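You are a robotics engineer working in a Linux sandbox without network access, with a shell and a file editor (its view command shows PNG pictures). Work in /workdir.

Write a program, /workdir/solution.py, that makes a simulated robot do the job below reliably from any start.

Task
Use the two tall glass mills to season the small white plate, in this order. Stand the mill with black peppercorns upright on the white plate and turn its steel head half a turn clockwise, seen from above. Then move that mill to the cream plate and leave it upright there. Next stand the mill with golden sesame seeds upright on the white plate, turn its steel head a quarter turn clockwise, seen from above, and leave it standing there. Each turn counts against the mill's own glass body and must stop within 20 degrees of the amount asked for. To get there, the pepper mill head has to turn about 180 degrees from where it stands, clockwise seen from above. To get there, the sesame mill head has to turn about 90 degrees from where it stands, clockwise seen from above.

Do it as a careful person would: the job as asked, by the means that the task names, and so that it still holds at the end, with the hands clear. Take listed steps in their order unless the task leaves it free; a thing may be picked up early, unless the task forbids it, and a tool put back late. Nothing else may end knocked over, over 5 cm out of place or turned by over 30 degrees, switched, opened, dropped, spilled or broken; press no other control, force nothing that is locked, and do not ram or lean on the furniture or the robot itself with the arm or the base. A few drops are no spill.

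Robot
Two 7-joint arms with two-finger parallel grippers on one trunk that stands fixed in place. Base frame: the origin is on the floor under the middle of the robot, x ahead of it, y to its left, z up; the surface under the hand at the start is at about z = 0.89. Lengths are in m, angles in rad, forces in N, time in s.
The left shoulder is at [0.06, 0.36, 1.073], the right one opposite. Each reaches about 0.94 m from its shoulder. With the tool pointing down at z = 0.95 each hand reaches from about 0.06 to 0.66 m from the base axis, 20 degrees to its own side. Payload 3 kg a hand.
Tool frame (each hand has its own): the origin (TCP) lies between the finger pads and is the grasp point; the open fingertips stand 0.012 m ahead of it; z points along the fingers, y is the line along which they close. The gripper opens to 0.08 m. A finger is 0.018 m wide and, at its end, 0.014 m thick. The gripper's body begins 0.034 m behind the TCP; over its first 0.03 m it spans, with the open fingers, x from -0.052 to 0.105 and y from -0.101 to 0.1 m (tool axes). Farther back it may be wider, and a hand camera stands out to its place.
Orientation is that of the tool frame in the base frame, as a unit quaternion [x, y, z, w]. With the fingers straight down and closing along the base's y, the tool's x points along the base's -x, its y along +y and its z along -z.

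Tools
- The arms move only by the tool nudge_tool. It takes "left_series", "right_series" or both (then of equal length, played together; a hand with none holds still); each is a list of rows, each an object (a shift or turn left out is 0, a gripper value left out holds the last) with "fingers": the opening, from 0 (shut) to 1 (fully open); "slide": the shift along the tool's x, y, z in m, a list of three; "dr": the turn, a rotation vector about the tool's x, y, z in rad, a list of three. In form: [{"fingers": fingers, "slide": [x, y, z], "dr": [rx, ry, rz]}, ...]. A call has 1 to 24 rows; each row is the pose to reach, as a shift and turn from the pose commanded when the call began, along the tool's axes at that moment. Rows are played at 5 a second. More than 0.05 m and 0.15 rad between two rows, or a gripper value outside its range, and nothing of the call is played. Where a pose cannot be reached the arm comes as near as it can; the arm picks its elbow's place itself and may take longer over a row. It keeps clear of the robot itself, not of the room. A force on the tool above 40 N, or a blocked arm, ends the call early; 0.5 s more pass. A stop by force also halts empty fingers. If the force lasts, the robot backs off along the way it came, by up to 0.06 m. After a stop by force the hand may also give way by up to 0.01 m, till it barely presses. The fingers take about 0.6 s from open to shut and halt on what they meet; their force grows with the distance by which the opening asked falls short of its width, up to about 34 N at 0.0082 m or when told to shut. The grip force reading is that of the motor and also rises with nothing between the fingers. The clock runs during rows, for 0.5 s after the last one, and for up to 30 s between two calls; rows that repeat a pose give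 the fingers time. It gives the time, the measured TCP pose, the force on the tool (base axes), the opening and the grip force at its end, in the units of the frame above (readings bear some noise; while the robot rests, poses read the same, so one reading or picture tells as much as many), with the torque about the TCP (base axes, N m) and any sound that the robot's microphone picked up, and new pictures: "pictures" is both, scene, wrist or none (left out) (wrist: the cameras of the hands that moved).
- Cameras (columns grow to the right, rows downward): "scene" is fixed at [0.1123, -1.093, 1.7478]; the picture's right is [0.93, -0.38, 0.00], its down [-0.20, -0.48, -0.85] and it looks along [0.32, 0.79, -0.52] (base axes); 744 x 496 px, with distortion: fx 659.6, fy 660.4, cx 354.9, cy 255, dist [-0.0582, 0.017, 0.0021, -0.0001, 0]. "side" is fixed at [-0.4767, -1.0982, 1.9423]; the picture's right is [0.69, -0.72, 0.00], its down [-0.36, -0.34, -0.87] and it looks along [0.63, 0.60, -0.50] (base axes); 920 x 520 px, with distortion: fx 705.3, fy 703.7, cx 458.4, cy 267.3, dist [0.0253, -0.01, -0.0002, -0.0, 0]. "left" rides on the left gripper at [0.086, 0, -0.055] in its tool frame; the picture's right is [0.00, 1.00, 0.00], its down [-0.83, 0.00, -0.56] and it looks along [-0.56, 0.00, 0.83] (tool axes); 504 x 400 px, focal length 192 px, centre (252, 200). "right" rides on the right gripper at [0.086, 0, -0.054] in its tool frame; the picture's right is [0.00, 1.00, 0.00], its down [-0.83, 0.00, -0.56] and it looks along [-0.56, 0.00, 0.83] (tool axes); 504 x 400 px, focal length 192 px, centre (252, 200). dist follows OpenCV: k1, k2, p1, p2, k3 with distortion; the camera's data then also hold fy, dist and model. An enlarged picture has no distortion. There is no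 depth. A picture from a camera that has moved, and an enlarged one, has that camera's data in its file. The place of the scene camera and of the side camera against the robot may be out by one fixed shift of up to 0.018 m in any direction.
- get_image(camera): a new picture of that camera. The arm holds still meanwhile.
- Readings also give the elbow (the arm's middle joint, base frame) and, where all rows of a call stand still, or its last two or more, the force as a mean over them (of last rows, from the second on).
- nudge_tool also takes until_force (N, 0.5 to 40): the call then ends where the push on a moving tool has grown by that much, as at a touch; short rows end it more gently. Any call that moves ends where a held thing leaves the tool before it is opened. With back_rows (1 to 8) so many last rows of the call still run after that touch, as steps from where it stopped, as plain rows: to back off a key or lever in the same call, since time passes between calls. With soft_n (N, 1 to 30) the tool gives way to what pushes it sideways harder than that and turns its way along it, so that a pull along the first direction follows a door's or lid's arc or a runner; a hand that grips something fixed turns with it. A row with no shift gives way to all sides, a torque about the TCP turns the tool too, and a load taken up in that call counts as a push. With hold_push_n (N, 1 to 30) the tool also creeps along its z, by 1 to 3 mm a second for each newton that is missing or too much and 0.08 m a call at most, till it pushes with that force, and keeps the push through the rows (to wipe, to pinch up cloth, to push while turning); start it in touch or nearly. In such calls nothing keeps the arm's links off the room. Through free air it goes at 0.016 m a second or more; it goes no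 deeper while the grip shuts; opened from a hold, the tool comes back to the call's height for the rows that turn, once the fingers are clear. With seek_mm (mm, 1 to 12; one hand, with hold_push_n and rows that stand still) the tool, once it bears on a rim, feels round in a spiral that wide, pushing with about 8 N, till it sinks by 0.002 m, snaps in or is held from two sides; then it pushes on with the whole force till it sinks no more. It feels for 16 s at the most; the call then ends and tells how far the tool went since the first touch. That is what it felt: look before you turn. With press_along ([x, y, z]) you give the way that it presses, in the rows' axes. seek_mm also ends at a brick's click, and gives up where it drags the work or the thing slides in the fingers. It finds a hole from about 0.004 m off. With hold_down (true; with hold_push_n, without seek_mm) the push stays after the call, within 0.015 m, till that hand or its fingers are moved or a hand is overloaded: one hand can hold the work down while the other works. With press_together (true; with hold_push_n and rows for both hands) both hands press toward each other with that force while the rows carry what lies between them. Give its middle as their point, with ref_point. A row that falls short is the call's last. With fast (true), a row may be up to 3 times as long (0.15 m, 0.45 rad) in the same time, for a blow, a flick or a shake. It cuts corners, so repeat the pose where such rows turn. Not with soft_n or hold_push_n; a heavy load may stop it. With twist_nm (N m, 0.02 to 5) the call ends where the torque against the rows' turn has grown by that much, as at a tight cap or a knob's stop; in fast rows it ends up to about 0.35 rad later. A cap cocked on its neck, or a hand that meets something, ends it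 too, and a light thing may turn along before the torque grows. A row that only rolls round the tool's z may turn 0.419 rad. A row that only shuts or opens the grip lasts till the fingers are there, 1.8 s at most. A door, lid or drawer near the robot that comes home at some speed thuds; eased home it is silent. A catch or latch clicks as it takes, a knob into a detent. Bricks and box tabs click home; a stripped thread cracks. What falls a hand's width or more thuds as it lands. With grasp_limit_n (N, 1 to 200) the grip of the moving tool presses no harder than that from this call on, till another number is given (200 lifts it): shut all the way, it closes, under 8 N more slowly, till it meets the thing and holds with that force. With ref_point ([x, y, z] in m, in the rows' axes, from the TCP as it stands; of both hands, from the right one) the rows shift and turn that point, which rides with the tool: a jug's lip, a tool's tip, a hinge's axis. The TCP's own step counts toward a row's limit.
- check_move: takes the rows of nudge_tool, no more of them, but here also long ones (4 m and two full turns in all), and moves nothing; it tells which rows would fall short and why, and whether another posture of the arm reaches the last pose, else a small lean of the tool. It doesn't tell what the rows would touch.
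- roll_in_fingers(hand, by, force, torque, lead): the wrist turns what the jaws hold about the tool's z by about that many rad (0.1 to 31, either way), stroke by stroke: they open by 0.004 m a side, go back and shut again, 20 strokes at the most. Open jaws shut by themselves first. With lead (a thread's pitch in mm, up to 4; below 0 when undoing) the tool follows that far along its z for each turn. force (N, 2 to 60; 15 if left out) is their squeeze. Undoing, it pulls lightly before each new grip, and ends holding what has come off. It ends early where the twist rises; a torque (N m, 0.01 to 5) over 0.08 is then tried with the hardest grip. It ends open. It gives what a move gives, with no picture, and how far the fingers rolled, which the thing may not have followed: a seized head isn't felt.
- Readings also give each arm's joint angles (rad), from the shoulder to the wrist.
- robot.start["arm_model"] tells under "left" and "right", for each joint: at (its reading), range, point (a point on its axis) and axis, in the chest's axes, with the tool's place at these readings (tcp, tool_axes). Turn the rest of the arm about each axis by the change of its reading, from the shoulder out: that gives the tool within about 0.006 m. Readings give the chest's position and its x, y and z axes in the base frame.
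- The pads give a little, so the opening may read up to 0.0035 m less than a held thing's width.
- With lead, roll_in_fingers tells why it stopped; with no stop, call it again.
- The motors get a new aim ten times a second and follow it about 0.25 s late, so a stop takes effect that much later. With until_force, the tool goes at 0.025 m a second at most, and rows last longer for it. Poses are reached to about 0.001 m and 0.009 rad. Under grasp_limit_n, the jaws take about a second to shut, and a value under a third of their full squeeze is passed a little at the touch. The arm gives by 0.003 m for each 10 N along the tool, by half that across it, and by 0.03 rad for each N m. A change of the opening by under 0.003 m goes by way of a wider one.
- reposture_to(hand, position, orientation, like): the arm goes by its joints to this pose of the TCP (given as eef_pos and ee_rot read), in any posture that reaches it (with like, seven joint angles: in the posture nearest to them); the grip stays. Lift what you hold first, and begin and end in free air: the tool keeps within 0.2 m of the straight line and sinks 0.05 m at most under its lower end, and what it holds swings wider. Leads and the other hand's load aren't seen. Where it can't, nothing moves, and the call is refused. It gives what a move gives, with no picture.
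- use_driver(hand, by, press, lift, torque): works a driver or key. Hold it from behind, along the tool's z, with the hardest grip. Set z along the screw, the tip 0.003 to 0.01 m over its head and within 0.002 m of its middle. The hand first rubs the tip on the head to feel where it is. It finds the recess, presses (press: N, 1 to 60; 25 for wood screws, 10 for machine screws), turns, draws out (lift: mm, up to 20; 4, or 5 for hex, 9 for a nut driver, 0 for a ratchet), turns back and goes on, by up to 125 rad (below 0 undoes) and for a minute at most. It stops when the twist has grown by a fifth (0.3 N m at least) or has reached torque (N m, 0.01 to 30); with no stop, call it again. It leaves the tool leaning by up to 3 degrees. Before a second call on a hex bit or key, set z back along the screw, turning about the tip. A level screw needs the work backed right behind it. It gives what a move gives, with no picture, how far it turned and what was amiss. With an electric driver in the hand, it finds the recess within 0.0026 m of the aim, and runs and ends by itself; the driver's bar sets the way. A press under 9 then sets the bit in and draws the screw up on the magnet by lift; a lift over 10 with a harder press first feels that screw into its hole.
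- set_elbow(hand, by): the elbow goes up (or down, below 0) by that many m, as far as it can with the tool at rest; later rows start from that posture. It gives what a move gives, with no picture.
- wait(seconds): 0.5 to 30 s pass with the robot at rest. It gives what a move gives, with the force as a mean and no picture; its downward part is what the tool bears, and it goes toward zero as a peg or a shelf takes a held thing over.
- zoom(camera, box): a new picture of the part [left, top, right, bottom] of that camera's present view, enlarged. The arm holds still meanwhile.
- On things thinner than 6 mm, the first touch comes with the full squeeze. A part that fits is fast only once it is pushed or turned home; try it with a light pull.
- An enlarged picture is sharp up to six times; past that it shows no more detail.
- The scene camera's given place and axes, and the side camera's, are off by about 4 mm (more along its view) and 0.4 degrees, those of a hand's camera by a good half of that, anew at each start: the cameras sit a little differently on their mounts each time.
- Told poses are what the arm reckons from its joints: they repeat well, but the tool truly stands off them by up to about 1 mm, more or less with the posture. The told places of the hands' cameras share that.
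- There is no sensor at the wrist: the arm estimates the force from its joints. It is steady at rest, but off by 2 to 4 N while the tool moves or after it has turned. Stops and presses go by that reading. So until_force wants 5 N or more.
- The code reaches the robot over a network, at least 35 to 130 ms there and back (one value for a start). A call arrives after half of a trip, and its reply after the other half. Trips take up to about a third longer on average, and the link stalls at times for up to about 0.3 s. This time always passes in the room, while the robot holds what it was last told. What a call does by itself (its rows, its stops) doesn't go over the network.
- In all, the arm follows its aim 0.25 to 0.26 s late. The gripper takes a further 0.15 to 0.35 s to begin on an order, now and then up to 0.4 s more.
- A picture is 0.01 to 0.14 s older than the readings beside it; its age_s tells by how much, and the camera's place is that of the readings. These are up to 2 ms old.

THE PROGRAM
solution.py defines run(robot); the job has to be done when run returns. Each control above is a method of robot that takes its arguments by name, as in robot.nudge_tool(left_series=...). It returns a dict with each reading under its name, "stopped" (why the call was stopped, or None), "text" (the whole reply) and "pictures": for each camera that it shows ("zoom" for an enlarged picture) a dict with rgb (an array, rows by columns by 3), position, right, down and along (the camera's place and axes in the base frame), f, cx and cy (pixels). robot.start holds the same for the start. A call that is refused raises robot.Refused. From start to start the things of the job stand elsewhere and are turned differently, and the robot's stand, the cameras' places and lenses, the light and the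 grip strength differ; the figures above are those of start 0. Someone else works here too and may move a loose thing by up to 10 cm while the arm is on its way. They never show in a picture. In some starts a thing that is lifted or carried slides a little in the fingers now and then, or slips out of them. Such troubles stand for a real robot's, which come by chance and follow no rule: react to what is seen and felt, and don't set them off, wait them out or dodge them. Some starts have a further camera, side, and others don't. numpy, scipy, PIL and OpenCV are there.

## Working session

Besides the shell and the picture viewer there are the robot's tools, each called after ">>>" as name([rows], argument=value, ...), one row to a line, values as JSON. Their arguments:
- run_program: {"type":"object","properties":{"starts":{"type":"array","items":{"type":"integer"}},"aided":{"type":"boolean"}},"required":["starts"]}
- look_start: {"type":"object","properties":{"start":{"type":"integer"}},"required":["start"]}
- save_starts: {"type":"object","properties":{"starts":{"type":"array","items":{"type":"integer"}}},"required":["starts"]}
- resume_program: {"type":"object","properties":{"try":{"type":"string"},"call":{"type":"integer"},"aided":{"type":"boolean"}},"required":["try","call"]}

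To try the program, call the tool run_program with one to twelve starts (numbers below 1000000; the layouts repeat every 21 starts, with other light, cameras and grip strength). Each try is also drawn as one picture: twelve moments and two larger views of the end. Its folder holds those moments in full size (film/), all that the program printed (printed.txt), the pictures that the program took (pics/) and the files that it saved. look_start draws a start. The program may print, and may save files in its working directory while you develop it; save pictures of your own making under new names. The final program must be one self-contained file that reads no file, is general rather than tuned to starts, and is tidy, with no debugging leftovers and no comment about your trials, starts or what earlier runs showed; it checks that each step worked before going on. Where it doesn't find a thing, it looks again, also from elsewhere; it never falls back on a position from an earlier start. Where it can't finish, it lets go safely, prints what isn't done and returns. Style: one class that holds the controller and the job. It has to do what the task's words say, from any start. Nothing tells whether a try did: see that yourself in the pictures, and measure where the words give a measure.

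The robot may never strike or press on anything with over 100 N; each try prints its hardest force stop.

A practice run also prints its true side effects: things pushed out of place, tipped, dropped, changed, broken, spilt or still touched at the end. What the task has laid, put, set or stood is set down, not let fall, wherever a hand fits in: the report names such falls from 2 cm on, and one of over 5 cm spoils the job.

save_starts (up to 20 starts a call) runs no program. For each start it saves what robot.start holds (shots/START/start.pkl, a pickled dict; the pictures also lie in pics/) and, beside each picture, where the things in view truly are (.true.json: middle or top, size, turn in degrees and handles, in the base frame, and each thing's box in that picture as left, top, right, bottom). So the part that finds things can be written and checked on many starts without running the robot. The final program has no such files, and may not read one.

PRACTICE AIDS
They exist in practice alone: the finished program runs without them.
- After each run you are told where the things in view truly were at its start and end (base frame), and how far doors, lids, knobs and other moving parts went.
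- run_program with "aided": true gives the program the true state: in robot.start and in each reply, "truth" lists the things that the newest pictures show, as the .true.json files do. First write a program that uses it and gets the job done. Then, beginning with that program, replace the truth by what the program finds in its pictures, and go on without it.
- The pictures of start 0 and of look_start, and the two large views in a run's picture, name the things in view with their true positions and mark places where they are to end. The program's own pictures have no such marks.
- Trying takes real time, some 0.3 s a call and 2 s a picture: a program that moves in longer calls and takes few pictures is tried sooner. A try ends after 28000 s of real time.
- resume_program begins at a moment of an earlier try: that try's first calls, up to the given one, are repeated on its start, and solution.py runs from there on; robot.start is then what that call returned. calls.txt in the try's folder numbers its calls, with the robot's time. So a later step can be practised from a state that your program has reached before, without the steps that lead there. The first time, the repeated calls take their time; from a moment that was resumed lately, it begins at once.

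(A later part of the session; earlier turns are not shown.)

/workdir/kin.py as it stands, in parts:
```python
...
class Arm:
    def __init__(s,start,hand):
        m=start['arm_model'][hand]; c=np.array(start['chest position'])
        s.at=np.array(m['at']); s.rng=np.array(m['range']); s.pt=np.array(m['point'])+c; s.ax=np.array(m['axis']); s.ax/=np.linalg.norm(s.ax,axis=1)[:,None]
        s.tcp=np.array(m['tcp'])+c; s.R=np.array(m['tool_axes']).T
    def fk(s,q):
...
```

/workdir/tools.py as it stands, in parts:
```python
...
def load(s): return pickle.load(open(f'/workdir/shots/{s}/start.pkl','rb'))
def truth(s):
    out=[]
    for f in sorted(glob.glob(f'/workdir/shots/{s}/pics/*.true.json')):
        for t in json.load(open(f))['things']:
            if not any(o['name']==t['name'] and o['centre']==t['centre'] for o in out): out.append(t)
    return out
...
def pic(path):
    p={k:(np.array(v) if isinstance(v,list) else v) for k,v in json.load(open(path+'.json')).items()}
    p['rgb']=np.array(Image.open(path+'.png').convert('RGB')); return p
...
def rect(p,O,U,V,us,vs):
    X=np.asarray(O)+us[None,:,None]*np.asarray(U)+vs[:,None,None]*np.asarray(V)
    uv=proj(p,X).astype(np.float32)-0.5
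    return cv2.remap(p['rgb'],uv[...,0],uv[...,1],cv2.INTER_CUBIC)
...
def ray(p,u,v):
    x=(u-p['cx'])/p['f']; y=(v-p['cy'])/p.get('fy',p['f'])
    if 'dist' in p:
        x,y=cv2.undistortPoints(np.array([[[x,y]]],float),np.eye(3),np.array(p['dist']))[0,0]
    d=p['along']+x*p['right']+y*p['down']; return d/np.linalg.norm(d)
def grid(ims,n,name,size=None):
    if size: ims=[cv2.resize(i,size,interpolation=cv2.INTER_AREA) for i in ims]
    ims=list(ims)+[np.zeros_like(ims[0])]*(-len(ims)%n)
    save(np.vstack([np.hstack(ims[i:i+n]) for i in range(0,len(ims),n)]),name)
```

View /workdir/v/g.png

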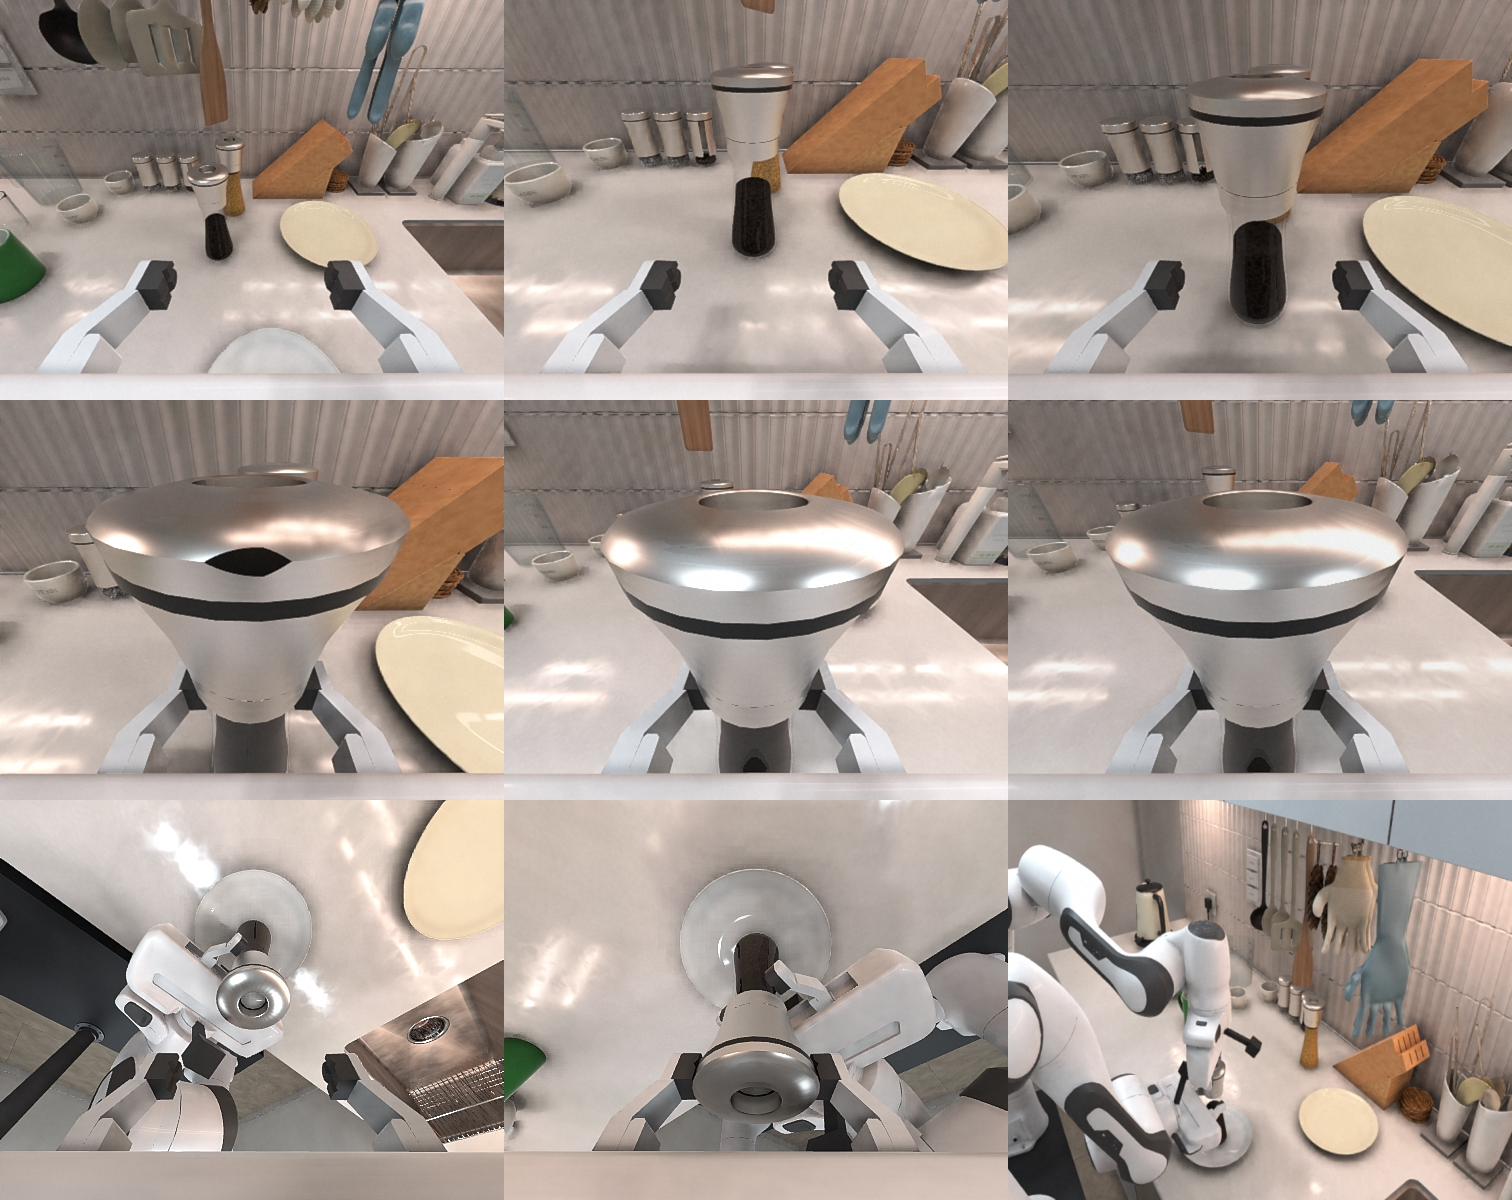

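```bash
cd /workdir; cat >> tools.py <<'E'
def tri(obs):
    A=np.zeros((3,3));b=np.zeros(3)
    for p,u,v in obs:
        d=ray(p,u,v); M=np.eye(3)-np.outer(d,d); A+=M; b+=M@p['position']
    return np.linalg.solve(A,b)
E
python3 -c "
from tools import *
print('head',tri([(load(0)['pictures']['side'],108,165),(load(3)['pictures']['side'],85,128)]))
for s,c,pts in((3,'side',[(97,200),(172,440)]),(0,'side',[(97,260),(165,500)]),(20,'scene',[(725,230),(648,470)])):
    p=load(s)['pictures'][c]
    for u,v in pts:
        d=ray(p,u,v); print(p['position']-d*p['position'][1]/d[1])
p=pic('runs/008_start7/pics/005_right')
ims=[]
for x in (0.933,0.88):
    im=rect(p,[x,0,0.89],[0,1,0],[0,0,1],np.arange(0.5,-0.5,-0.0007),np.arange(0.28,-0.03,-0.0007))
    for y in np.arange(-0.45,0.5,0.05):
        u=int((0.5-y)/0.0007); cv2.putText(im,'%.2f'%y,(u-15,435),0,0.4,(255,255,0),1)
        for z in np.arange(0,0.28,0.05): cv2.drawMarker(im,(u,int((0.28-z)/0.0007)),(0,255,0),0,7)
    ims.append(im)
grid(ims,1,'g')
"
```

```text
head [-0.12811598 -0.04283894  1.56150104]
[-0.1541674   0.          1.41210965]
[-0.17165746  0.          0.76239335]
[-0.16586514  0.          1.39360853]
[-0.16821806  0.          0.85376801]
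[-0.17082806  0.          1.38137884]
[-0.19232945  0.          0.74474106]
```

View /workdir/v/g.png

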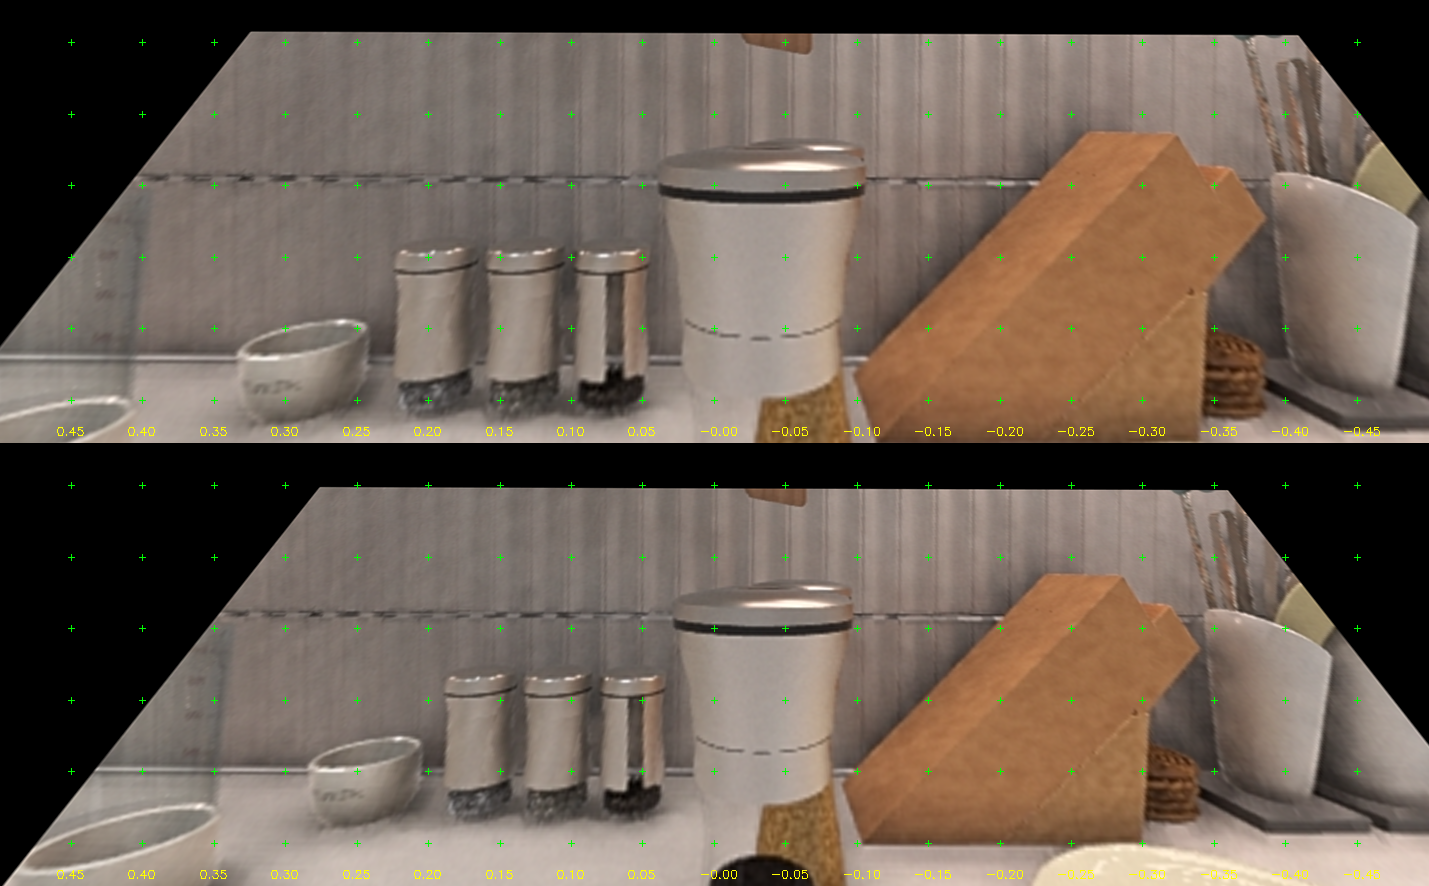

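```bash
mkdir -p /workdir/src; cd /workdir/src; cat > a_head.py <<'E'
"""Season the white plate with the pepper mill, then with the sesame mill.

One hand takes a mill by its neck from the side, which fits under the hanging
utensils, and keeps hold of the glass while the other hand turns the head.
Mills, plates and the sink are found with the hand cameras; every move is
checked beforehand against a ball model of the arms and a map of the room.
Lengths are in metres and angles in radians.
"""
import cv2
import numpy as np
from scipy import ndimage
from scipy.spatial.transform import Rotation

HANDS = ("left", "right")
OTHER = {"left": "right", "right": "left", "pepper": "sesame", "sesame": "pepper"}
SIDE = {"left": 1.0, "right": -1.0}
UP = np.array([0.0, 0.0, 1.0])
COUNTER = 0.89
FULL_OPENING = 0.08

PLATE_RADIUS = {"white": 0.0893, "cream": 0.0993}
PLATE_RIM = 0.02
PLATE_FLOOR = 0.006

# A mill as a stack of cylinders: radius, bottom and top above its foot.
MILL_SHAPE = ((0.0305, 0.0, 0.04), (0.026, 0.04, 0.075), (0.0215, 0.075, 0.124),
              (0.023, 0.124, 0.145), (0.026, 0.145, 0.165), (0.0295, 0.165, 0.187))
MILL_RADIUS, MILL_HEIGHT = 0.0305, 0.187
RING_RADIUS, RING_HEIGHT, RING_WIDTH = 0.029, 0.1735, 0.003
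HEAD_GRIP = 0.176
BODY_GRIPS = (0.110, 0.098, 0.128)
LOW_GRIP = 0.068
BODY_WIDTHS = (0.036, 0.052)
HEAD_WIDTHS = (0.052, 0.064)
SKIM_LIFT = 0.005
CARRY_LIFT = 0.029

# Places to keep out of, measured from the sink's far left corner at counter height.
# Boxes are x, y and z ranges; posts are x, y, radius, bottom and top.
ROOM_BOXES = (
    (-0.495, 1.0, -2.0, 2.0, -1.0, 0.0),           # counter
    (0.205, 1.0, -2.0, 2.0, 0.0, 2.0),             # wall
    (-0.150, 1.0, -2.0, 2.0, 0.615, 2.0),          # wall cabinets
    (-0.048, 0.050, 0.420, 0.635, 0.297, 0.7),     # ladle, spoon and turners
    (-0.024, 0.024, 0.393, 0.437, 0.227, 0.7),     # wooden spatula
    (-0.065, 0.080, 0.225, 0.400, 0.345, 0.7),     # scrubbers and cotton gloves
    (-0.080, 0.085, 0.120, 0.220, 0.315, 0.7),     # rubber gloves
    (-0.055, 0.085, 0.120, 0.210, 0.228, 0.7),     # their fingers
    (0.085, 0.2, 0.315, 0.357, 0.0, 0.045),        # sloping knife block, in steps
    (0.085, 0.2, 0.285, 0.315, 0.0, 0.075),
    (0.085, 0.2, 0.245, 0.285, 0.0, 0.120),
    (0.085, 0.2, 0.060, 0.245, 0.0, 0.190),
    (0.085, 0.2, -0.120, 0.060, 0.0, 0.330),       # utensil crocks
    (-0.150, 0.2, -1.000, -0.120, 0.0, 0.400),     # bottles and tap
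    (-0.100, 0.2, 0.835, 2.0, 0.0, 0.130),         # drinking glass
    (0.040, 0.2, 0.825, 2.0, 0.0, 0.260),          # measuring jug
    (-0.235, 0.2, 0.900, 2.0, 0.0, 0.070),         # bowl and scale
)
ROOM_POSTS = (
    (0.138, 0.527, 0.024, 0.0, 0.110),             # spice jars
    (0.138, 0.586, 0.024, 0.0, 0.110),
    (0.138, 0.648, 0.024, 0.0, 0.110),
    (0.140, 0.740, 0.040, 0.0, 0.055),             # pinch bowls
    (0.030, 0.770, 0.040, 0.0, 0.055),
    (-0.160, 0.765, 0.043, 0.0, 0.096),            # mug and its handle
    (-0.178, 0.815, 0.022, 0.0, 0.090),
)

# Balls around the upright right arm (the left is its mirror image):
# link, x, y and z from the shoulder, radius.
ARM_BALLS = (
    (0, 0, 0, -0.20, 0.06), (1, 0, 0, -0.13, 0.058), (1, 0, -0.035, -0.065, 0.058),
    (1, 0, -0.07, 0, 0.06), (2, 0, 0, 0, 0.06), (2, 0, 0.07, 0, 0.06),
    (2, 0, 0.035, 0.065, 0.058), (2, 0, 0, 0.14, 0.06), (3, 0, 0, 0.215, 0.06),
    (3, 0.04, 0.03, 0.275, 0.058), (3, 0.0825, 0.052, 0.316, 0.06),
    (4, 0.0825, -0.052, 0.316, 0.06), (4, 0.04, -0.03, 0.357, 0.06), (4, 0, 0, 0.405, 0.06),
    (5, 0, 0, 0.47, 0.06), (5, 0, 0.03, 0.515, 0.055), (5, 0, 0.075, 0.56, 0.035),
    (5, 0, 0.087, 0.605, 0.035), (5, 0, 0.092, 0.65, 0.038), (5, 0, 0.08, 0.70, 0.054),
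    (5, 0, 0.035, 0.70, 0.05), (6, 0, -0.009, 0.70, 0.052), (6, -0.044, -0.009, 0.70, 0.05),
    (6, -0.088, 0, 0.658, 0.05), (6, -0.088, 0, 0.70, 0.048), (6, -0.088, 0, 0.735, 0.047),
    (7, -0.088, 0, 0.77, 0.047), (7, -0.088, -0.06, 0.778, 0.032), (7, -0.088, 0.085, 0.80, 0.02),
)
# Balls around the gripper, in its tool frame: x, y, z, radius. A finger's y counts from its pad.
PALM_BALLS = (tuple((0, y, -0.056, 0.02) for y in np.linspace(-0.084, 0.084, 9))
              + tuple((0, y, -0.086, 0.026) for y in np.linspace(-0.074, 0.074, 5)))
CAMERA_BALLS = ((0.091, 0, -0.069, 0.019), (0.055, 0, -0.084, 0.012))
FINGER_BALLS = ((0.003, 0.0072, 0.002, 0.0075), (-0.003, 0.0072, 0.002, 0.0075),
                (0, 0.015, -0.016, 0.009), (0, 0.018, -0.031, 0.01))
MAST_BALLS = (tuple((-0.17, 0, z, 0.05) for z in np.arange(0.9, 1.5, 0.08))
              + ((-0.13, 0.05, 1.55, 0.1), (-0.13, -0.05, 1.55, 0.1)))

# Clearances are told as a share of the gap that is wanted around each part.
WANTED_GAP = {"arm": 0.03, "palm": 0.02, "camera": 0.014, "finger": 0.006, "mill": 0.02}
GOOD, PASSABLE = 0.6, 0.3
TRIES = 7


def unit(vectors):
    return vectors / np.linalg.norm(vectors, axis=-1, keepdims=True)


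def heading(yaw):
    return np.stack([np.cos(yaw), np.sin(yaw), np.zeros_like(yaw)], axis=-1)


def tool_axes(yaw, pitch, camera_up=True):
    """Axes of a tool that points along yaw, dips by pitch and closes its fingers level."""
    yaw, pitch, camera_up = np.broadcast_arrays(np.asarray(yaw, float), pitch, camera_up)
    z = heading(yaw) * np.cos(pitch)[..., None] - UP * np.sin(pitch)[..., None]
    y = heading(yaw + np.where(camera_up, -np.pi / 2, np.pi / 2))
    return np.stack([np.cross(y, z), y, z], axis=-1)


def spread(corners, steps):
    """Points along a polyline, so many for each leg, without its first corner."""
    return np.array([a + (b - a) * k / n for a, b, n in zip(corners, corners[1:], steps)
                     for k in range(1, n + 1)])


def apart(a, b):
    """Level distance between two places."""
    return np.linalg.norm((a - b)[..., :2], axis=-1)


E
cat > c_model.py <<'E'
    # ---------------------------------------------------------------- arm and room model

    def build_arm(self, hand):
        """Joint axes, limits and covering balls of one arm, in its starting posture."""
        start = self.robot.start
        model = start["arm_model"][hand]
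        chest, chest_axes = np.array(start["chest position"]), np.array(start["chest axes"])
        axes = unit(np.array(model["axis"]) @ chest_axes)
        arm = self.arms[hand] = {
            "at": np.array(model["at"]), "limits": np.array(model["range"]).T,
            "points": np.array(model["point"]) @ chest_axes + chest, "axes": axes,
            "skews": np.array([np.cross(np.eye(3), axis) for axis in axes]),
            "tcp": np.array(model["tcp"]) @ chest_axes + chest,
            "tool": (np.array(model["tool_axes"]) @ chest_axes).T}
        turns, shifts = self.link_frames(hand, np.zeros(7))
        balls = []
        for link, x, y, z, radius in ARM_BALLS:
            upright = arm["points"][1] + (x, -SIDE[hand] * y, z)
            balls.append((link, (upright - shifts[link]) @ turns[link], radius, "arm", 0))
        for part, shapes, jaws in (("palm", PALM_BALLS, [0]), ("camera", CAMERA_BALLS, [0]),
                                   ("finger", FINGER_BALLS, [-1, 1])):
            for x, y, z, radius in shapes:
                balls += [(7, arm["tcp"] + arm["tool"] @ (x, y * (jaw or 1), z), radius, part, jaw)
                          for jaw in jaws]
        for key, values in zip(("links", "centres", "radii", "parts", "jaws"), zip(*balls)):
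            arm[key] = np.array(values)
        arm["wanted"] = np.array([WANTED_GAP[part] for part in arm["parts"]])

    def link_frames(self, hand, joints):
        """How each link is turned and shifted from the starting posture, for any batch of joints."""
        arm = self.arms[hand]
        angle = (joints - arm["at"])[..., None, None]
        skews = arm["skews"]
        steps = np.eye(3) + np.sin(angle) * skews + (1 - np.cos(angle)) * (skews @ skews)
        turns = np.empty(joints.shape[:-1] + (8, 3, 3))
        shifts = np.zeros(joints.shape[:-1] + (8, 3))
        turns[..., 0, :, :] = np.eye(3)
        for i, point in enumerate(arm["points"]):
            before = turns[..., i, :, :]
            after = turns[..., i + 1, :, :] = before @ steps[..., i, :, :]
            shifts[..., i + 1, :] = shifts[..., i, :] + (before - after) @ point
        return turns, shifts

    def tool_pose(self, hand, joints):
        arm = self.arms[hand]
        turns, shifts = self.link_frames(hand, joints)
        return turns[..., 7, :, :] @ arm["tcp"] + shifts[..., 7, :], turns[..., 7, :, :] @ arm["tool"]

    def solve(self, hand, joints, place, axes, rounds=3):
        """Reach tool poses by the least joint motion, as the robot does. Gives joints and success."""
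        arm = self.arms[hand]
        low, high = arm["limits"] + [[0.05], [-0.05]]
        for left in range(rounds, -1, -1):
            turns, shifts = self.link_frames(hand, joints)
            tcp = turns[:, 7] @ arm["tcp"] + shifts[:, 7]
            tool = turns[:, 7] @ arm["tool"]
            twist = 0.5 * np.cross(tool, axes, axis=-2).sum(-1)
            error = np.concatenate([place - tcp, twist], axis=1)
            if not left:
                break
            pivots = np.einsum("nkij,kj->nki", turns[:, :7], arm["points"]) + shifts[:, :7]
            spins = np.einsum("nkij,kj->nki", turns[:, :7], arm["axes"])
            effect = np.concatenate([np.cross(spins, tcp[:, None] - pivots), spins], axis=2)
            normal = effect.transpose(0, 2, 1) @ effect + 2e-5 * np.eye(6)
            step = (effect @ np.linalg.solve(normal, error[..., None]))[..., 0]
            step /= np.maximum(1, np.abs(step).max(1, keepdims=True) / 0.35)
            joints = np.clip(joints + step, low, high)
        reached = (np.abs(error).max(1) < 5e-4) & ((tool * axes).sum((1, 2)) > 2)
        inside = ((joints > low) & (joints < high)).all(1)
        elbow_bent, wrist_unfolded = joints[:, 3] > 0.6, joints[:, 5] < 2.5
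        return joints, reached & inside & elbow_bent & wrist_unfolded

    def follow(self, hand, joints, places, axes):
        """Predict the joints along paths of tool poses (steps by paths), and where they hold."""
        track, holds, fine = [], [], np.ones(len(joints), bool)
        for place, turn in zip(places, np.broadcast_to(axes, places.shape + (3,))):
            joints, reached = self.solve(hand, joints, place, turn)
            fine = fine & reached
            track.append(joints)
            holds.append(fine)
        return np.array(track), np.array(holds)

    def postures(self, hand, places, axes):
        """One posture for each tool pose, with a random elbow and wrist."""
        count = len(places)
        ahead = places - self.arms[hand]["points"][1]
        swivel = self.random.uniform(-0.5, 1.1, count)
        seeds = np.zeros((8, count, 7))
        seeds[..., 0] = -SIDE[hand] * np.arctan2(ahead[:, 1], ahead[:, 0]) - swivel
        seeds[..., 1:4] = np.stack([np.full(count, 0.3), swivel, np.full(count, 1.9)], axis=1)
        seeds[..., 4:] = self.random.uniform([-2.7, 0.2, -3.4], [2.7, 1.7, 1.9], (8, count, 3))
        likeness = (self.tool_pose(hand, seeds)[1] * axes).sum((-1, -2))
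        joints, reached = self.solve(hand, seeds[likeness.argmax(0), np.arange(count)], places, axes, 25)
        return joints, reached & (np.abs(joints[:, [0, 2]]) < 1.9).all(1) & (np.abs(joints[:, 1]) < 1.6)

    def balls(self, hand, joints, opening):
        """Centres of an arm's balls."""
        arm = self.arms[hand]
        turns, shifts = self.link_frames(hand, joints)
        centres = np.empty(joints.shape[:-1] + arm["centres"].shape)
        for link in range(8):
            own = arm["links"] == link
            centres[..., own, :] = (arm["centres"][own] @ np.swapaxes(turns[..., link, :, :], -1, -2)
                                    + shifts[..., link, None, :])
        half = turns[..., 7, :, :] @ arm["tool"][:, 1] * np.asarray(opening)[..., None] / 2
        return (centres + arm["jaws"][:, None] * half[..., None, :]).astype(np.float32)

    def obstacles(self, without=None):
        """Boxes and posts of the room, the plates and the mills, in the base frame."""
        x, y = self.sink
        boxes = np.array(ROOM_BOXES) + (x, x, y, y, COUNTER, COUNTER)
        posts = list(np.array(ROOM_POSTS) + (x, y, 0, COUNTER, COUNTER))
        for name, (x, y, _) in self.plates.items():
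            posts.append((x, y, PLATE_RADIUS[name], COUNTER, COUNTER + PLATE_RIM))
        for name, (x, y, z) in self.mills.items():
            if name != without:
                posts += [(x, y, radius, z + low, z + high) for radius, low, high in MILL_SHAPE]
        return boxes.astype(np.float32), np.array(posts, np.float32)

    def room_clearance(self, hand, centres, without=None):
        """Least clearance of an arm from the room, the mast and its own shoulder."""
        arm = self.arms[hand]
        boxes, posts = self.obstacles(without)
        x, y, z = np.ascontiguousarray(np.moveaxis(centres, -1, 0))
        nearest = np.full(x.shape, np.inf, np.float32)
        for x0, x1, y0, y1, z0, z1 in boxes:
            nearest = np.minimum(nearest, (x - x.clip(x0, x1)) ** 2 + (y - y.clip(y0, y1)) ** 2
                                 + (z - z.clip(z0, z1)) ** 2)
        for x0, y0, radius, z0, z1 in posts:
            level = np.maximum(np.sqrt((x - x0) ** 2 + (y - y0) ** 2) - radius, 0)
            nearest = np.minimum(nearest, level ** 2 + (z - z.clip(z0, z1)) ** 2)
        room = ((np.sqrt(nearest) - arm["radii"]) / arm["wanted"]).min(-1)
        mast, inner, outer = np.array(MAST_BALLS), arm["links"] <= 2, arm["links"] >= 5
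        own = np.minimum(
            self.gap(centres, arm["radii"], mast[:, :3], mast[:, 3]),
            self.gap(centres[..., outer, :], arm["radii"][outer],
                     centres[..., inner, :], arm["radii"][inner]))
        return np.minimum(room, own / WANTED_GAP["arm"])

    @staticmethod
    def gap(centres, radii, others, other_radii):
        """Least gap between two sets of balls."""
        others = others.astype(np.float32)
        squares = ((centres ** 2).sum(-1)[..., :, None] + (others ** 2).sum(-1)[..., None, :]
                   - 2 * centres @ np.swapaxes(others, -1, -2))
        reach = (radii[:, None] + other_radii).astype(np.float32)
        return (np.sqrt(np.maximum(squares, 0)) - reach).min((-1, -2))

    def arms_clearance(self, hand, centres, others):
        """Least clearance between the two arms; the grippers may come closer than the links."""
        arm = self.arms[hand]
        padded = arm["radii"] + np.where(arm["parts"] == "arm", 0.01, 0)
        return self.gap(centres, padded, others, padded) / WANTED_GAP["camera"]

    def clearance(self, hand, joints, opening, without=None):
        """Least clearance of postures from everything, the other arm standing as it does; 1 at most."""
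        centres = self.balls(hand, joints, opening)
        other = OTHER[hand]
        others = self.balls(other, self.joints(other), self.opening(other))
        return np.minimum(self.room_clearance(hand, centres, without),
                          self.arms_clearance(hand, centres, others)).clip(None, 1)

    def mill_clearance(self, name, feet):
        """Least clearance of a carried mill along paths (steps by paths); it may start out tight."""
        boxes, posts = self.obstacles(name)
        boxes = boxes[1:]
        x, y, z = np.moveaxis(feet, -1, 0)[..., None]
        level = np.concatenate([
            np.hypot(x - x.clip(boxes[:, 0], boxes[:, 1]), y - y.clip(boxes[:, 2], boxes[:, 3])),
            np.hypot(x - posts[:, 0], y - posts[:, 1]) - posts[:, 2]], axis=-1) - MILL_RADIUS
        bottoms, tops = np.concatenate([boxes[:, 4:], posts[:, 3:]]).T
        wanted = WANTED_GAP["mill"]
        level += (wanted - level[0]).clip(0) * np.exp(-(apart(feet, feet[0]) / 0.08) ** 2)[..., None]
        beside = (z < tops + 0.006) & (z + MILL_HEIGHT > bottoms - 0.008)
        return np.where(beside, level / wanted, 1).min((0, 2)).clip(None, 1)

E
cat > d_plan.py <<'E'
    # ---------------------------------------------------------------- planning

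    def grasps(self, hand, name, heights, count):
        """Side grasps of a mill with a clear way in, best first."""
        foot, random = self.mills[name], self.random
        yaw = np.where(random.random(count) < 0.5, random.normal(0, 0.25, count),
                       -SIDE[hand] * random.uniform(-1.2, 1.9, count))
        height = random.choice(heights, count)
        pitch = random.choice(np.radians([0, 4, 8, 12]), count)
        pitch = np.where(height == LOW_GRIP, pitch.clip(0, np.radians(6)), pitch)
        opening = random.choice([FULL_OPENING, 0.066, 0.054], count)
        axes, tcp = tool_axes(yaw, pitch), foot + UP * height[:, None]
        joints, reached = self.postures(hand, tcp, axes)
        keep = np.flatnonzero(reached)
        keep = keep[self.clearance(hand, joints[keep], opening[keep], name) > PASSABLE]
        beyond_rail = (foot[0] - (self.sink[0] - 0.1)) / np.cos(yaw).clip(0.5)
        back = tcp - heading(yaw) * (beyond_rail.clip(0.1, 0.26))[:, None]
        corners = np.array([tcp, back, back + 0.04 * UP])[:, keep]
        way = np.concatenate([corners[:1], spread(corners, (12, 1))])
        track, holds = self.follow(hand, joints[keep], way, axes[keep])
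        clear = self.clearance(hand, track, opening[keep], name).min(0)
        low, high = self.arms[hand]["limits"]
        slack = np.minimum(track - low, high - track).min((0, 2)).clip(None, 0.3)
        found = []
        for k, i in enumerate(keep):
            if holds[-1, k] and clear[k] > PASSABLE:
                cost = (0.06 * heights.index(height[i]) + 4 * (FULL_OPENING - opening[i])
                        + 0.3 * pitch[i] + 0.3 * (0.3 - slack[k]) + 0.2 * max(0, 1.1 - joints[i, 3]))
                found.append({
                    "hand": hand, "yaw": yaw[i], "pitch": pitch[i], "height": height[i],
                    "opening": opening[i], "joints": joints[i], "back": back[i], "stage": track[-1, k],
                    "clear": clear[k], "cost": cost})
        return sorted(found, key=lambda grasp: grasp["cost"] - grasp["clear"])

    def plan_carry(self, name, grasps, goal, count):
        """The best of many random ways to bring a mill to a place, by one hand's grasps.

        A way has rows of the foot's x, y, z and the tool's yaw. It may skim the
        counter until it is out from under the utensils, and ends over the goal.
        """
        if not grasps:
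            return None
        hand, foot, random = grasps[0]["hand"], self.mills[name], self.random
        pick = random.integers(len(grasps), size=count)
        yaw, pitch, height, joints, clear, cost = (
            np.array([grasp[key] for grasp in grasps])[pick]
            for key in ("yaw", "pitch", "height", "joints", "clear", "cost"))
        high = COUNTER + CARRY_LIFT
        skim = (random.random(count) < 0.5) & (foot[2] < COUNTER + 0.003)
        swerve = random.normal(0, 0.6, count) * random.integers(2, size=count)
        draw = random.uniform(0.03, 0.24, count) * (skim | (random.random(count) < 0.7))
        out = foot - heading(yaw + swerve) * draw[:, None]
        bend = (out + goal) / 2 + random.normal(0, 0.07, (count, 3)) * random.integers(2, size=(count, 1))
        last_yaw = yaw + random.normal(0, 0.6, count) * (random.random(count) < 0.85)
        first_z = np.where(skim, foot[2] + SKIM_LIFT, high)
        corners = np.empty((7, count, 4))
        for corner, place, z, turn in zip(
                corners, (foot, foot, out, out, bend, goal, goal),
                (foot[2], first_z, first_z, high, high, high, goal[2]),
                (yaw, yaw, yaw, yaw, (yaw + last_yaw) / 2, last_yaw, last_yaw)):
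            corner[:, :2], corner[:, 2], corner[:, 3] = place[..., :2], z, turn
        way = spread(corners, (1, 12, 1, 9, 9, 1))
        clear = np.minimum(clear, self.mill_clearance(name, way[:-1, :, :3]))
        cost = cost + 0.3 * apart(corners[1:], corners[:-1]).sum(0) + 0.03 * (abs(last_yaw - yaw) + skim)
        withdrawn = corners[-1].copy()
        withdrawn[:, :3] -= 0.07 * heading(last_yaw)
        way = np.concatenate([way, spread([corners[-1], withdrawn], [3])])
        keep = np.flatnonzero(clear > PASSABLE)
        track, holds = self.follow(hand, joints[keep], way[:, keep, :3] + UP * height[keep, None],
                                   tool_axes(way[:, keep, 3], pitch[keep]))
        keep, track = keep[holds[-1]], track[:, holds[-1]]
        if not len(keep):
            return None
        clear = np.minimum(clear[keep], self.clearance(hand, track, 0.045, name).min(0))
        low, top = self.arms[hand]["limits"]
        slack = np.minimum(track - low, top - track).min((0, 2)).clip(None, 0.3)
        merit = clear - cost[keep] + 0.4 * slack
        best = merit.argmax()
        if clear[best] <= PASSABLE:
            return None
        return {"grasp": grasps[pick[keep[best]]], "way": corners[1:-1, keep[best]],
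                "joints": track[-4, best], "clear": clear[best], "merit": merit[best]}

    def plan_fetch(self, name, goal):
        """The best grasp and way for either hand; the search goes on while the best is tight."""
        plans = []
        for _ in range(3):
            for hand in HANDS:
                plans.append(self.plan_carry(name, self.grasps(hand, name, BODY_GRIPS, 700)[:25], goal, 300))
            best = max(filter(None, plans), key=lambda plan: plan["merit"], default=None)
            if best and best["clear"] > 0.85:
                break
        return best

    def sweeps(self, hand, name, pitches, count):
        """Clockwise strokes around a mill's head that clear the room, each with its way in."""
        random = self.random
        yaw, pitch = random.uniform(-np.pi, np.pi, count), random.choice(np.radians(pitches), count)
        camera_up = random.random(count) < 0.5
        tcp = np.tile(self.mills[name] + UP * HEAD_GRIP, (count, 1))
        axes = tool_axes(yaw - np.radians(np.arange(0, 91, 7.5))[:, None], pitch, camera_up)
        joints, reached = self.postures(hand, tcp, axes[0])
        keep = np.flatnonzero(reached)
        keep = keep[self.room_clearance(hand, self.balls(hand, joints[keep], FULL_OPENING), name) > PASSABLE]
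        joints, tcp, axes = joints[keep], tcp[keep], axes[:, keep]
        way_in, enters = self.follow(hand, joints, spread([tcp, tcp - 0.08 * axes[0, ..., 2]], [4]), axes[0])
        stroke, holds = self.follow(hand, joints, np.tile(tcp, (len(axes), 1, 1)), axes)
        track = np.concatenate([way_in[::-1], stroke])
        centres = self.balls(hand, track, FULL_OPENING)
        clear = np.where(np.concatenate([enters, holds]), self.room_clearance(hand, centres, name), 0)
        keep = clear[:7].min(0) > PASSABLE
        cost = 0.02 * np.abs(track[0] - self.joints(hand)).sum(-1)
        return {"hand": hand, "stage": track[0, keep], "axes": axes[0, keep],
                "centres": centres[:, keep], "clear": clear[:, keep], "cost": cost[keep]}

    def best_stroke(self, sweeps, holder_joints):
        """The best stroke beside the hand that holds the glass: clear first, then long."""
        hand = sweeps["hand"]
        if not len(sweeps["cost"]):
            return None
        holder = self.balls(OTHER[hand], holder_joints, 0.045)
        clear = np.minimum(sweeps["clear"], self.arms_clearance(hand, sweeps["centres"], holder))
        clear = np.minimum.accumulate(clear.clip(None, 1))[6:]
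        spans = np.arange(15, 91, 7.5)
        merit = clear - sweeps["cost"] - 0.08 * np.ceil(90 / spans)[:, None]
        step, best = np.unravel_index(merit.argmax(), merit.shape)
        if clear[step, best] <= PASSABLE:
            return None
        return {"hand": hand, "stage": sweeps["stage"][best], "axes": sweeps["axes"][best],
                "span": np.radians(spans[step]), "clear": clear[step, best], "merit": merit[step, best]}

    def plan_hold(self, name):
        """A fresh grasp of a standing mill that leaves the other hand the most room at its head."""
        plans = []
        for hand in HANDS:
            sweeps = self.sweeps(OTHER[hand], name, (90, 60, 45, 30), 500)
            grasps = self.grasps(hand, name, (BODY_GRIPS[1], LOW_GRIP), 500)
            varied = {}
            for grasp in grasps:
                varied.setdefault((round(grasp["yaw"] / 0.25), grasp["height"]), grasp)
            for grasp in varied.values():
                stroke = self.best_stroke(sweeps, grasp["joints"])
                if stroke:
                    plans.append((stroke["merit"] + grasp["clear"] - grasp["cost"], grasp, stroke))
        return max(plans, key=lambda plan: plan[0])[1:] if plans else (None, None)

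    def plan_route(self, hand, goal):
        """Postures that lead through free air to a posture, by growing two trees toward each other."""
        start, opening = self.joints(hand), self.opening(hand)
        ends = np.array([start, goal])
        at_ends = self.clearance(hand, ends, opening)

        def line(a, b):
            points = spread([a, b], [int(np.abs(b - a).max() / 0.03) + 1])
            from_ends = np.abs(points[:, None] - ends).max(-1)
            needed = (at_ends - 0.1 + 2 * from_ends).min(1).clip(None, 0.99)
            blocked = self.clearance(hand, points, opening) < needed
            return points[:blocked.argmax()] if blocked.any() else points, not blocked.any()

        def grow(tree, toward):
            nearest = min(tree, key=lambda branch: np.linalg.norm(branch[-1] - toward))
            points, arrived = line(nearest[-1], toward)
            if len(points):
                tree.append(nearest + [points[-1 if arrived else len(points) // 2]])
            return arrived

        low, high = self.arms[hand]["limits"]
        low, high = np.maximum(ends.min(0) - 0.7, low + 0.1), np.minimum(ends.max(0) + 0.7, high - 0.1)
        low[3], high[5] = max(low[3], 0.7), min(high[5], 2.5)
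        trees = [[start]], [[goal]]
        for turn in range(600):
            one, two = trees[turn % 2], trees[1 - turn % 2]
            if turn:
                grow(one, self.random.uniform(low, high))
            if grow(two, one[-1][-1]):
                break
        else:
            return None
        route = trees[0][-1] + trees[1][-1][-2::-1]
        for _ in range(4):
            points, route = [route[0], *spread(route, [6] * len(route))], [route[-1]]
            while len(points) > 1:
                skip = next((i for i, point in enumerate(points[:-2]) if line(route[-1], point)[1]), -2)
                route.append(points[skip])
                points = points[:skip + 1]
        return route

E
cd ..; cat > offline.py <<'E'
import sys,time; from tools import *
np.set_printoptions(precision=3,suppress=True,linewidth=200)
src=open('src/a_head.py').read()+'class P:\n'+open('src/c_model.py').read()+open('src/d_plan.py').read()
exec(src)
OFF={1:(0,.05),2:(.1,0),4:(0,.1),7:(.05,0),9:(0,-.05),11:(0,-.05),12:(.05,-.05),13:(.1,.1),14:(.05,.05),15:(0,.1),17:(0,-.05)}
class R: pass
class J(P):
    def __init__(s,n):
        s.robot=R(); s.robot.start=load(n); s.arms={}; s.random=np.random.default_rng(0); s.q={}
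        for h in HANDS:
            s.build_arm(h)
            q,ok=s.solve(h,np.array([[0,-0.5,0,2,0,1.6,0.]]),np.array([0.36,0.40*SIDE[h],1.31]),tool_axes(-0.75*SIDE[h],np.radians(75)),30); s.q[h]=q[0]
        s.rest=dict(s.q)
        s.sink=np.array([0.745,-0.46])+OFF.get(n%21,(0,0)); s.mills={}; s.plates={}
        for t in truth(n):
            c=t['centre']
            if t['name'] in('pepper mill','sesame mill'): s.mills[t['name'][:6]]=np.array([c[0],c[1],0.89])
            if t['name']=='side plate': s.plates['white' if t['size'][0]<0.19 else 'cream']=np.array([c[0],c[1],0.896])
    def joints(s,h): return s.q[h]
    def opening(s,h): return 0.08
def G(g): return '%s y%.0f p%.0f h%.3f o%.3f c%.2f'%(g['hand'][0],np.degrees(g['yaw']),np.degrees(g['pitch']),g['height'],g['opening'],g['clear'])
def S(k): return 'None' if not k else 'span%.0f p%.0f c%.2f'%(np.degrees(k['span']),np.degrees(np.arcsin(-k['axes'][2,2])),k['clear'])
if __name__=='__main__':
  for n in map(int,sys.argv[1:]):
    j=J(n)
    for name in('pepper','sesame'):
        t=time.time(); p=j.plan_fetch(name,j.plates['white']); o='%d %s '%(n,name[:3])
        j.mills[name]=j.plates['white']
        if p:
            g=p['grasp']; o+=G(g)+' ->y%.0f c%.2f %s %.0fs'%(np.degrees(p['way'][-1,3]),p['clear'],'skim' if p['way'][0,2]<0.9 else '',time.time()-t)
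            k=j.best_stroke(j.sweeps(OTHER[g['hand']],name,(90,),200),p['joints']); o+=' | '+S(k)
            if not k or k['clear']<0.6 or k['span']<0.7:
                t=time.time(); g2,k=j.plan_hold(name); o+=' HOLD '+(G(g2) if g2 else '')+' '+S(k)+' %.0fs'%(time.time()-t)
            if name=='pepper':
                c=j.plan_carry(name,[dict(g,yaw=p['way'][-1,3],joints=p['joints'],clear=1)],j.plates['cream'],300)
                o+=' | on c%.2f'%(c['clear'] if c else -1)
                if not c or c['clear']<0.6:
                    c=j.plan_fetch(name,j.plates['cream']); o+=' RE '+(G(c['grasp'])+' c%.2f'%c['clear'] if c else 'None')
        else: o+='NONE'
        j.mills[name]=j.plates['cream']; print(o,flush=True)
E
export OMP_NUM_THREADS=1; (python3 offline.py 0 1 2 3 4 5 6 7 8 9 10 > o1.txt 2>&1 & python3 offline.py 11 12 13 14 15 16 17 18 19 20 > o2.txt 2>&1; wait); cat o1.txt o2.txt
```

```text
0 pep l y18 p0 h0.110 o0.080 c1.00 ->y18 c1.00  1s | span90 p90 c1.00 | on c1.00
0 ses l y4 p0 h0.110 o0.080 c1.00 ->y9 c1.00  1s | span90 p90 c1.00
1 pep r y-1 p0 h0.110 o0.080 c1.00 ->y-1 c1.00  1s | span90 p90 c1.00 | on c1.00
1 ses l y12 p0 h0.110 o0.080 c0.46 ->y44 c0.46 skim 1s | None HOLD r y20 p0 h0.098 o0.080 c1.00 span90 p90 c1.00 3s
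2 pep r y-5 p0 h0.110 o0.080 c1.00 ->y-5 c1.00  1s | span90 p90 c1.00 | on c1.00
2 ses l y-15 p4 h0.098 o0.080 c1.00 ->y1 c0.99 skim 1s | span90 p90 c1.00
3 pep l y22 p0 h0.110 o0.080 c1.00 ->y22 c1.00  1s | span90 p90 c1.00 | on c1.00
3 ses l y16 p0 h0.098 o0.080 c1.00 ->y20 c1.00 skim 1s | span90 p90 c1.00
4 pep r y-5 p0 h0.110 o0.080 c1.00 ->y-5 c1.00  1s | span90 p90 c1.00 | on c1.00
4 ses r y-3 p0 h0.110 o0.080 c0.50 ->y-15 c0.45  2s | span90 p90 c1.00
5 pep r y-4 p0 h0.110 o0.080 c1.00 ->y-4 c1.00  1s | span90 p90 c1.00 | on c1.00
5 ses l y-2 p8 h0.098 o0.080 c0.57 ->y35 c0.57 skim 2s | span45 p90 c1.00
6 pep r y-12 p0 h0.110 o0.080 c1.00 ->y-12 c0.98  1s | span90 p90 c1.00 | on c1.00
6 ses l y15 p0 h0.110 o0.080 c1.00 ->y20 c1.00  1s | span90 p90 c1.00
7 pep l y-1 p0 h0.110 o0.080 c1.00 ->y1 c1.00  1s | span90 p90 c1.00 | on c1.00
7 ses l y-11 p0 h0.098 o0.080 c1.00 ->y-8 c1.00 skim 1s | span90 p90 c1.00
8 pep NONE
8 ses l y-8 p4 h0.110 o0.080 c1.00 ->y38 c1.00  1s | None HOLD r y14 p0 h0.098 o0.080 c1.00 span90 p90 c1.00 2s
9 pep r y-5 p0 h0.110 o0.080 c1.00 ->y-5 c1.00  1s | span90 p90 c1.00 | on c1.00
9 ses l y-4 p0 h0.098 o0.080 c0.94 ->y-4 c0.94 skim 1s | span90 p90 c1.00
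10 pep l y-7 p8 h0.128 o0.054 c0.55 ->y-7 c0.55 skim 2s | span30 p90 c1.00 HOLD r y-7 p0 h0.098 o0.080 c1.00 span90 p90 c1.00 3s | on c1.00
10 ses l y-5 p4 h0.098 o0.080 c0.45 ->y6 c0.45 skim 2s | span90 p90 c1.00
11 pep r y-1 p4 h0.110 o0.080 c1.00 ->y26 c1.00  1s | span45 p90 c1.00 | on c1.00
11 ses r y-16 p0 h0.110 o0.080 c1.00 ->y16 c1.00 skim 1s | span90 p90 c1.00
12 pep r y-30 p0 h0.110 o0.080 c0.99 ->y-3 c0.99 skim 1s | span90 p90 c1.00 | on c1.00
12 ses r y-12 p0 h0.110 o0.080 c1.00 ->y-12 c1.00  1s | span90 p90 c1.00
13 pep r y-10 p0 h0.110 o0.080 c1.00 ->y-10 c1.00  1s | span45 p90 c1.00 | on c1.00
13 ses r y-12 p0 h0.110 o0.080 c1.00 ->y-12 c1.00  1s | span45 p90 c1.00
14 pep r y-12 p0 h0.110 o0.080 c1.00 ->y-12 c1.00  1s | span90 p90 c1.00 | on c1.00
14 ses r y-20 p0 h0.110 o0.080 c1.00 ->y-20 c1.00  1s | span90 p90 c1.00
15 pep r y-5 p0 h0.110 o0.080 c1.00 ->y-5 c1.00  1s | span90 p90 c1.00 | on c1.00
15 ses l y5 p4 h0.098 o0.066 c0.53 ->y26 c0.53 skim 1s | span90 p90 c1.00
16 pep r y-16 p4 h0.110 o0.080 c1.00 ->y-3 c1.00  1s | span45 p90 c1.00 | on c1.00
16 ses r y-12 p0 h0.110 o0.080 c1.00 ->y-12 c1.00  1s | span90 p90 c1.00
17 pep r y-5 p0 h0.110 o0.080 c1.00 ->y-5 c1.00  1s | span90 p90 c1.00 | on c1.00
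17 ses r y-27 p0 h0.110 o0.080 c1.00 ->y-27 c1.00  1s | span45 p90 c1.00
18 pep l y-6 p4 h0.128 o0.054 c0.48 ->y-6 c0.48 skim 1s | None HOLD l y21 p0 h0.098 o0.080 c1.00 span15 p60 c0.30 1s | on c1.00
18 ses l y-6 p0 h0.110 o0.066 c0.44 ->y-6 c0.43  2s | None HOLD r y7 p4 h0.068 o0.080 c1.00 span15 p45 c0.96 1s
19 pep r y-5 p0 h0.110 o0.080 c1.00 ->y-5 c1.00  1s | span45 p90 c0.81 | on c1.00
19 ses l y-7 p0 h0.110 o0.080 c1.00 ->y14 c1.00  1s | span22 p90 c1.00 HOLD r y-1 p0 h0.098 o0.080 c1.00 span45 p90 c1.00 1s
20 pep r y-5 p0 h0.110 o0.080 c1.00 ->y-5 c1.00  1s | span90 p90 c1.00 | on c1.00
20 ses r y-27 p0 h0.110 o0.080 c1.00 ->y-9 c1.00 skim 1s | span90 p90 c1.00
```

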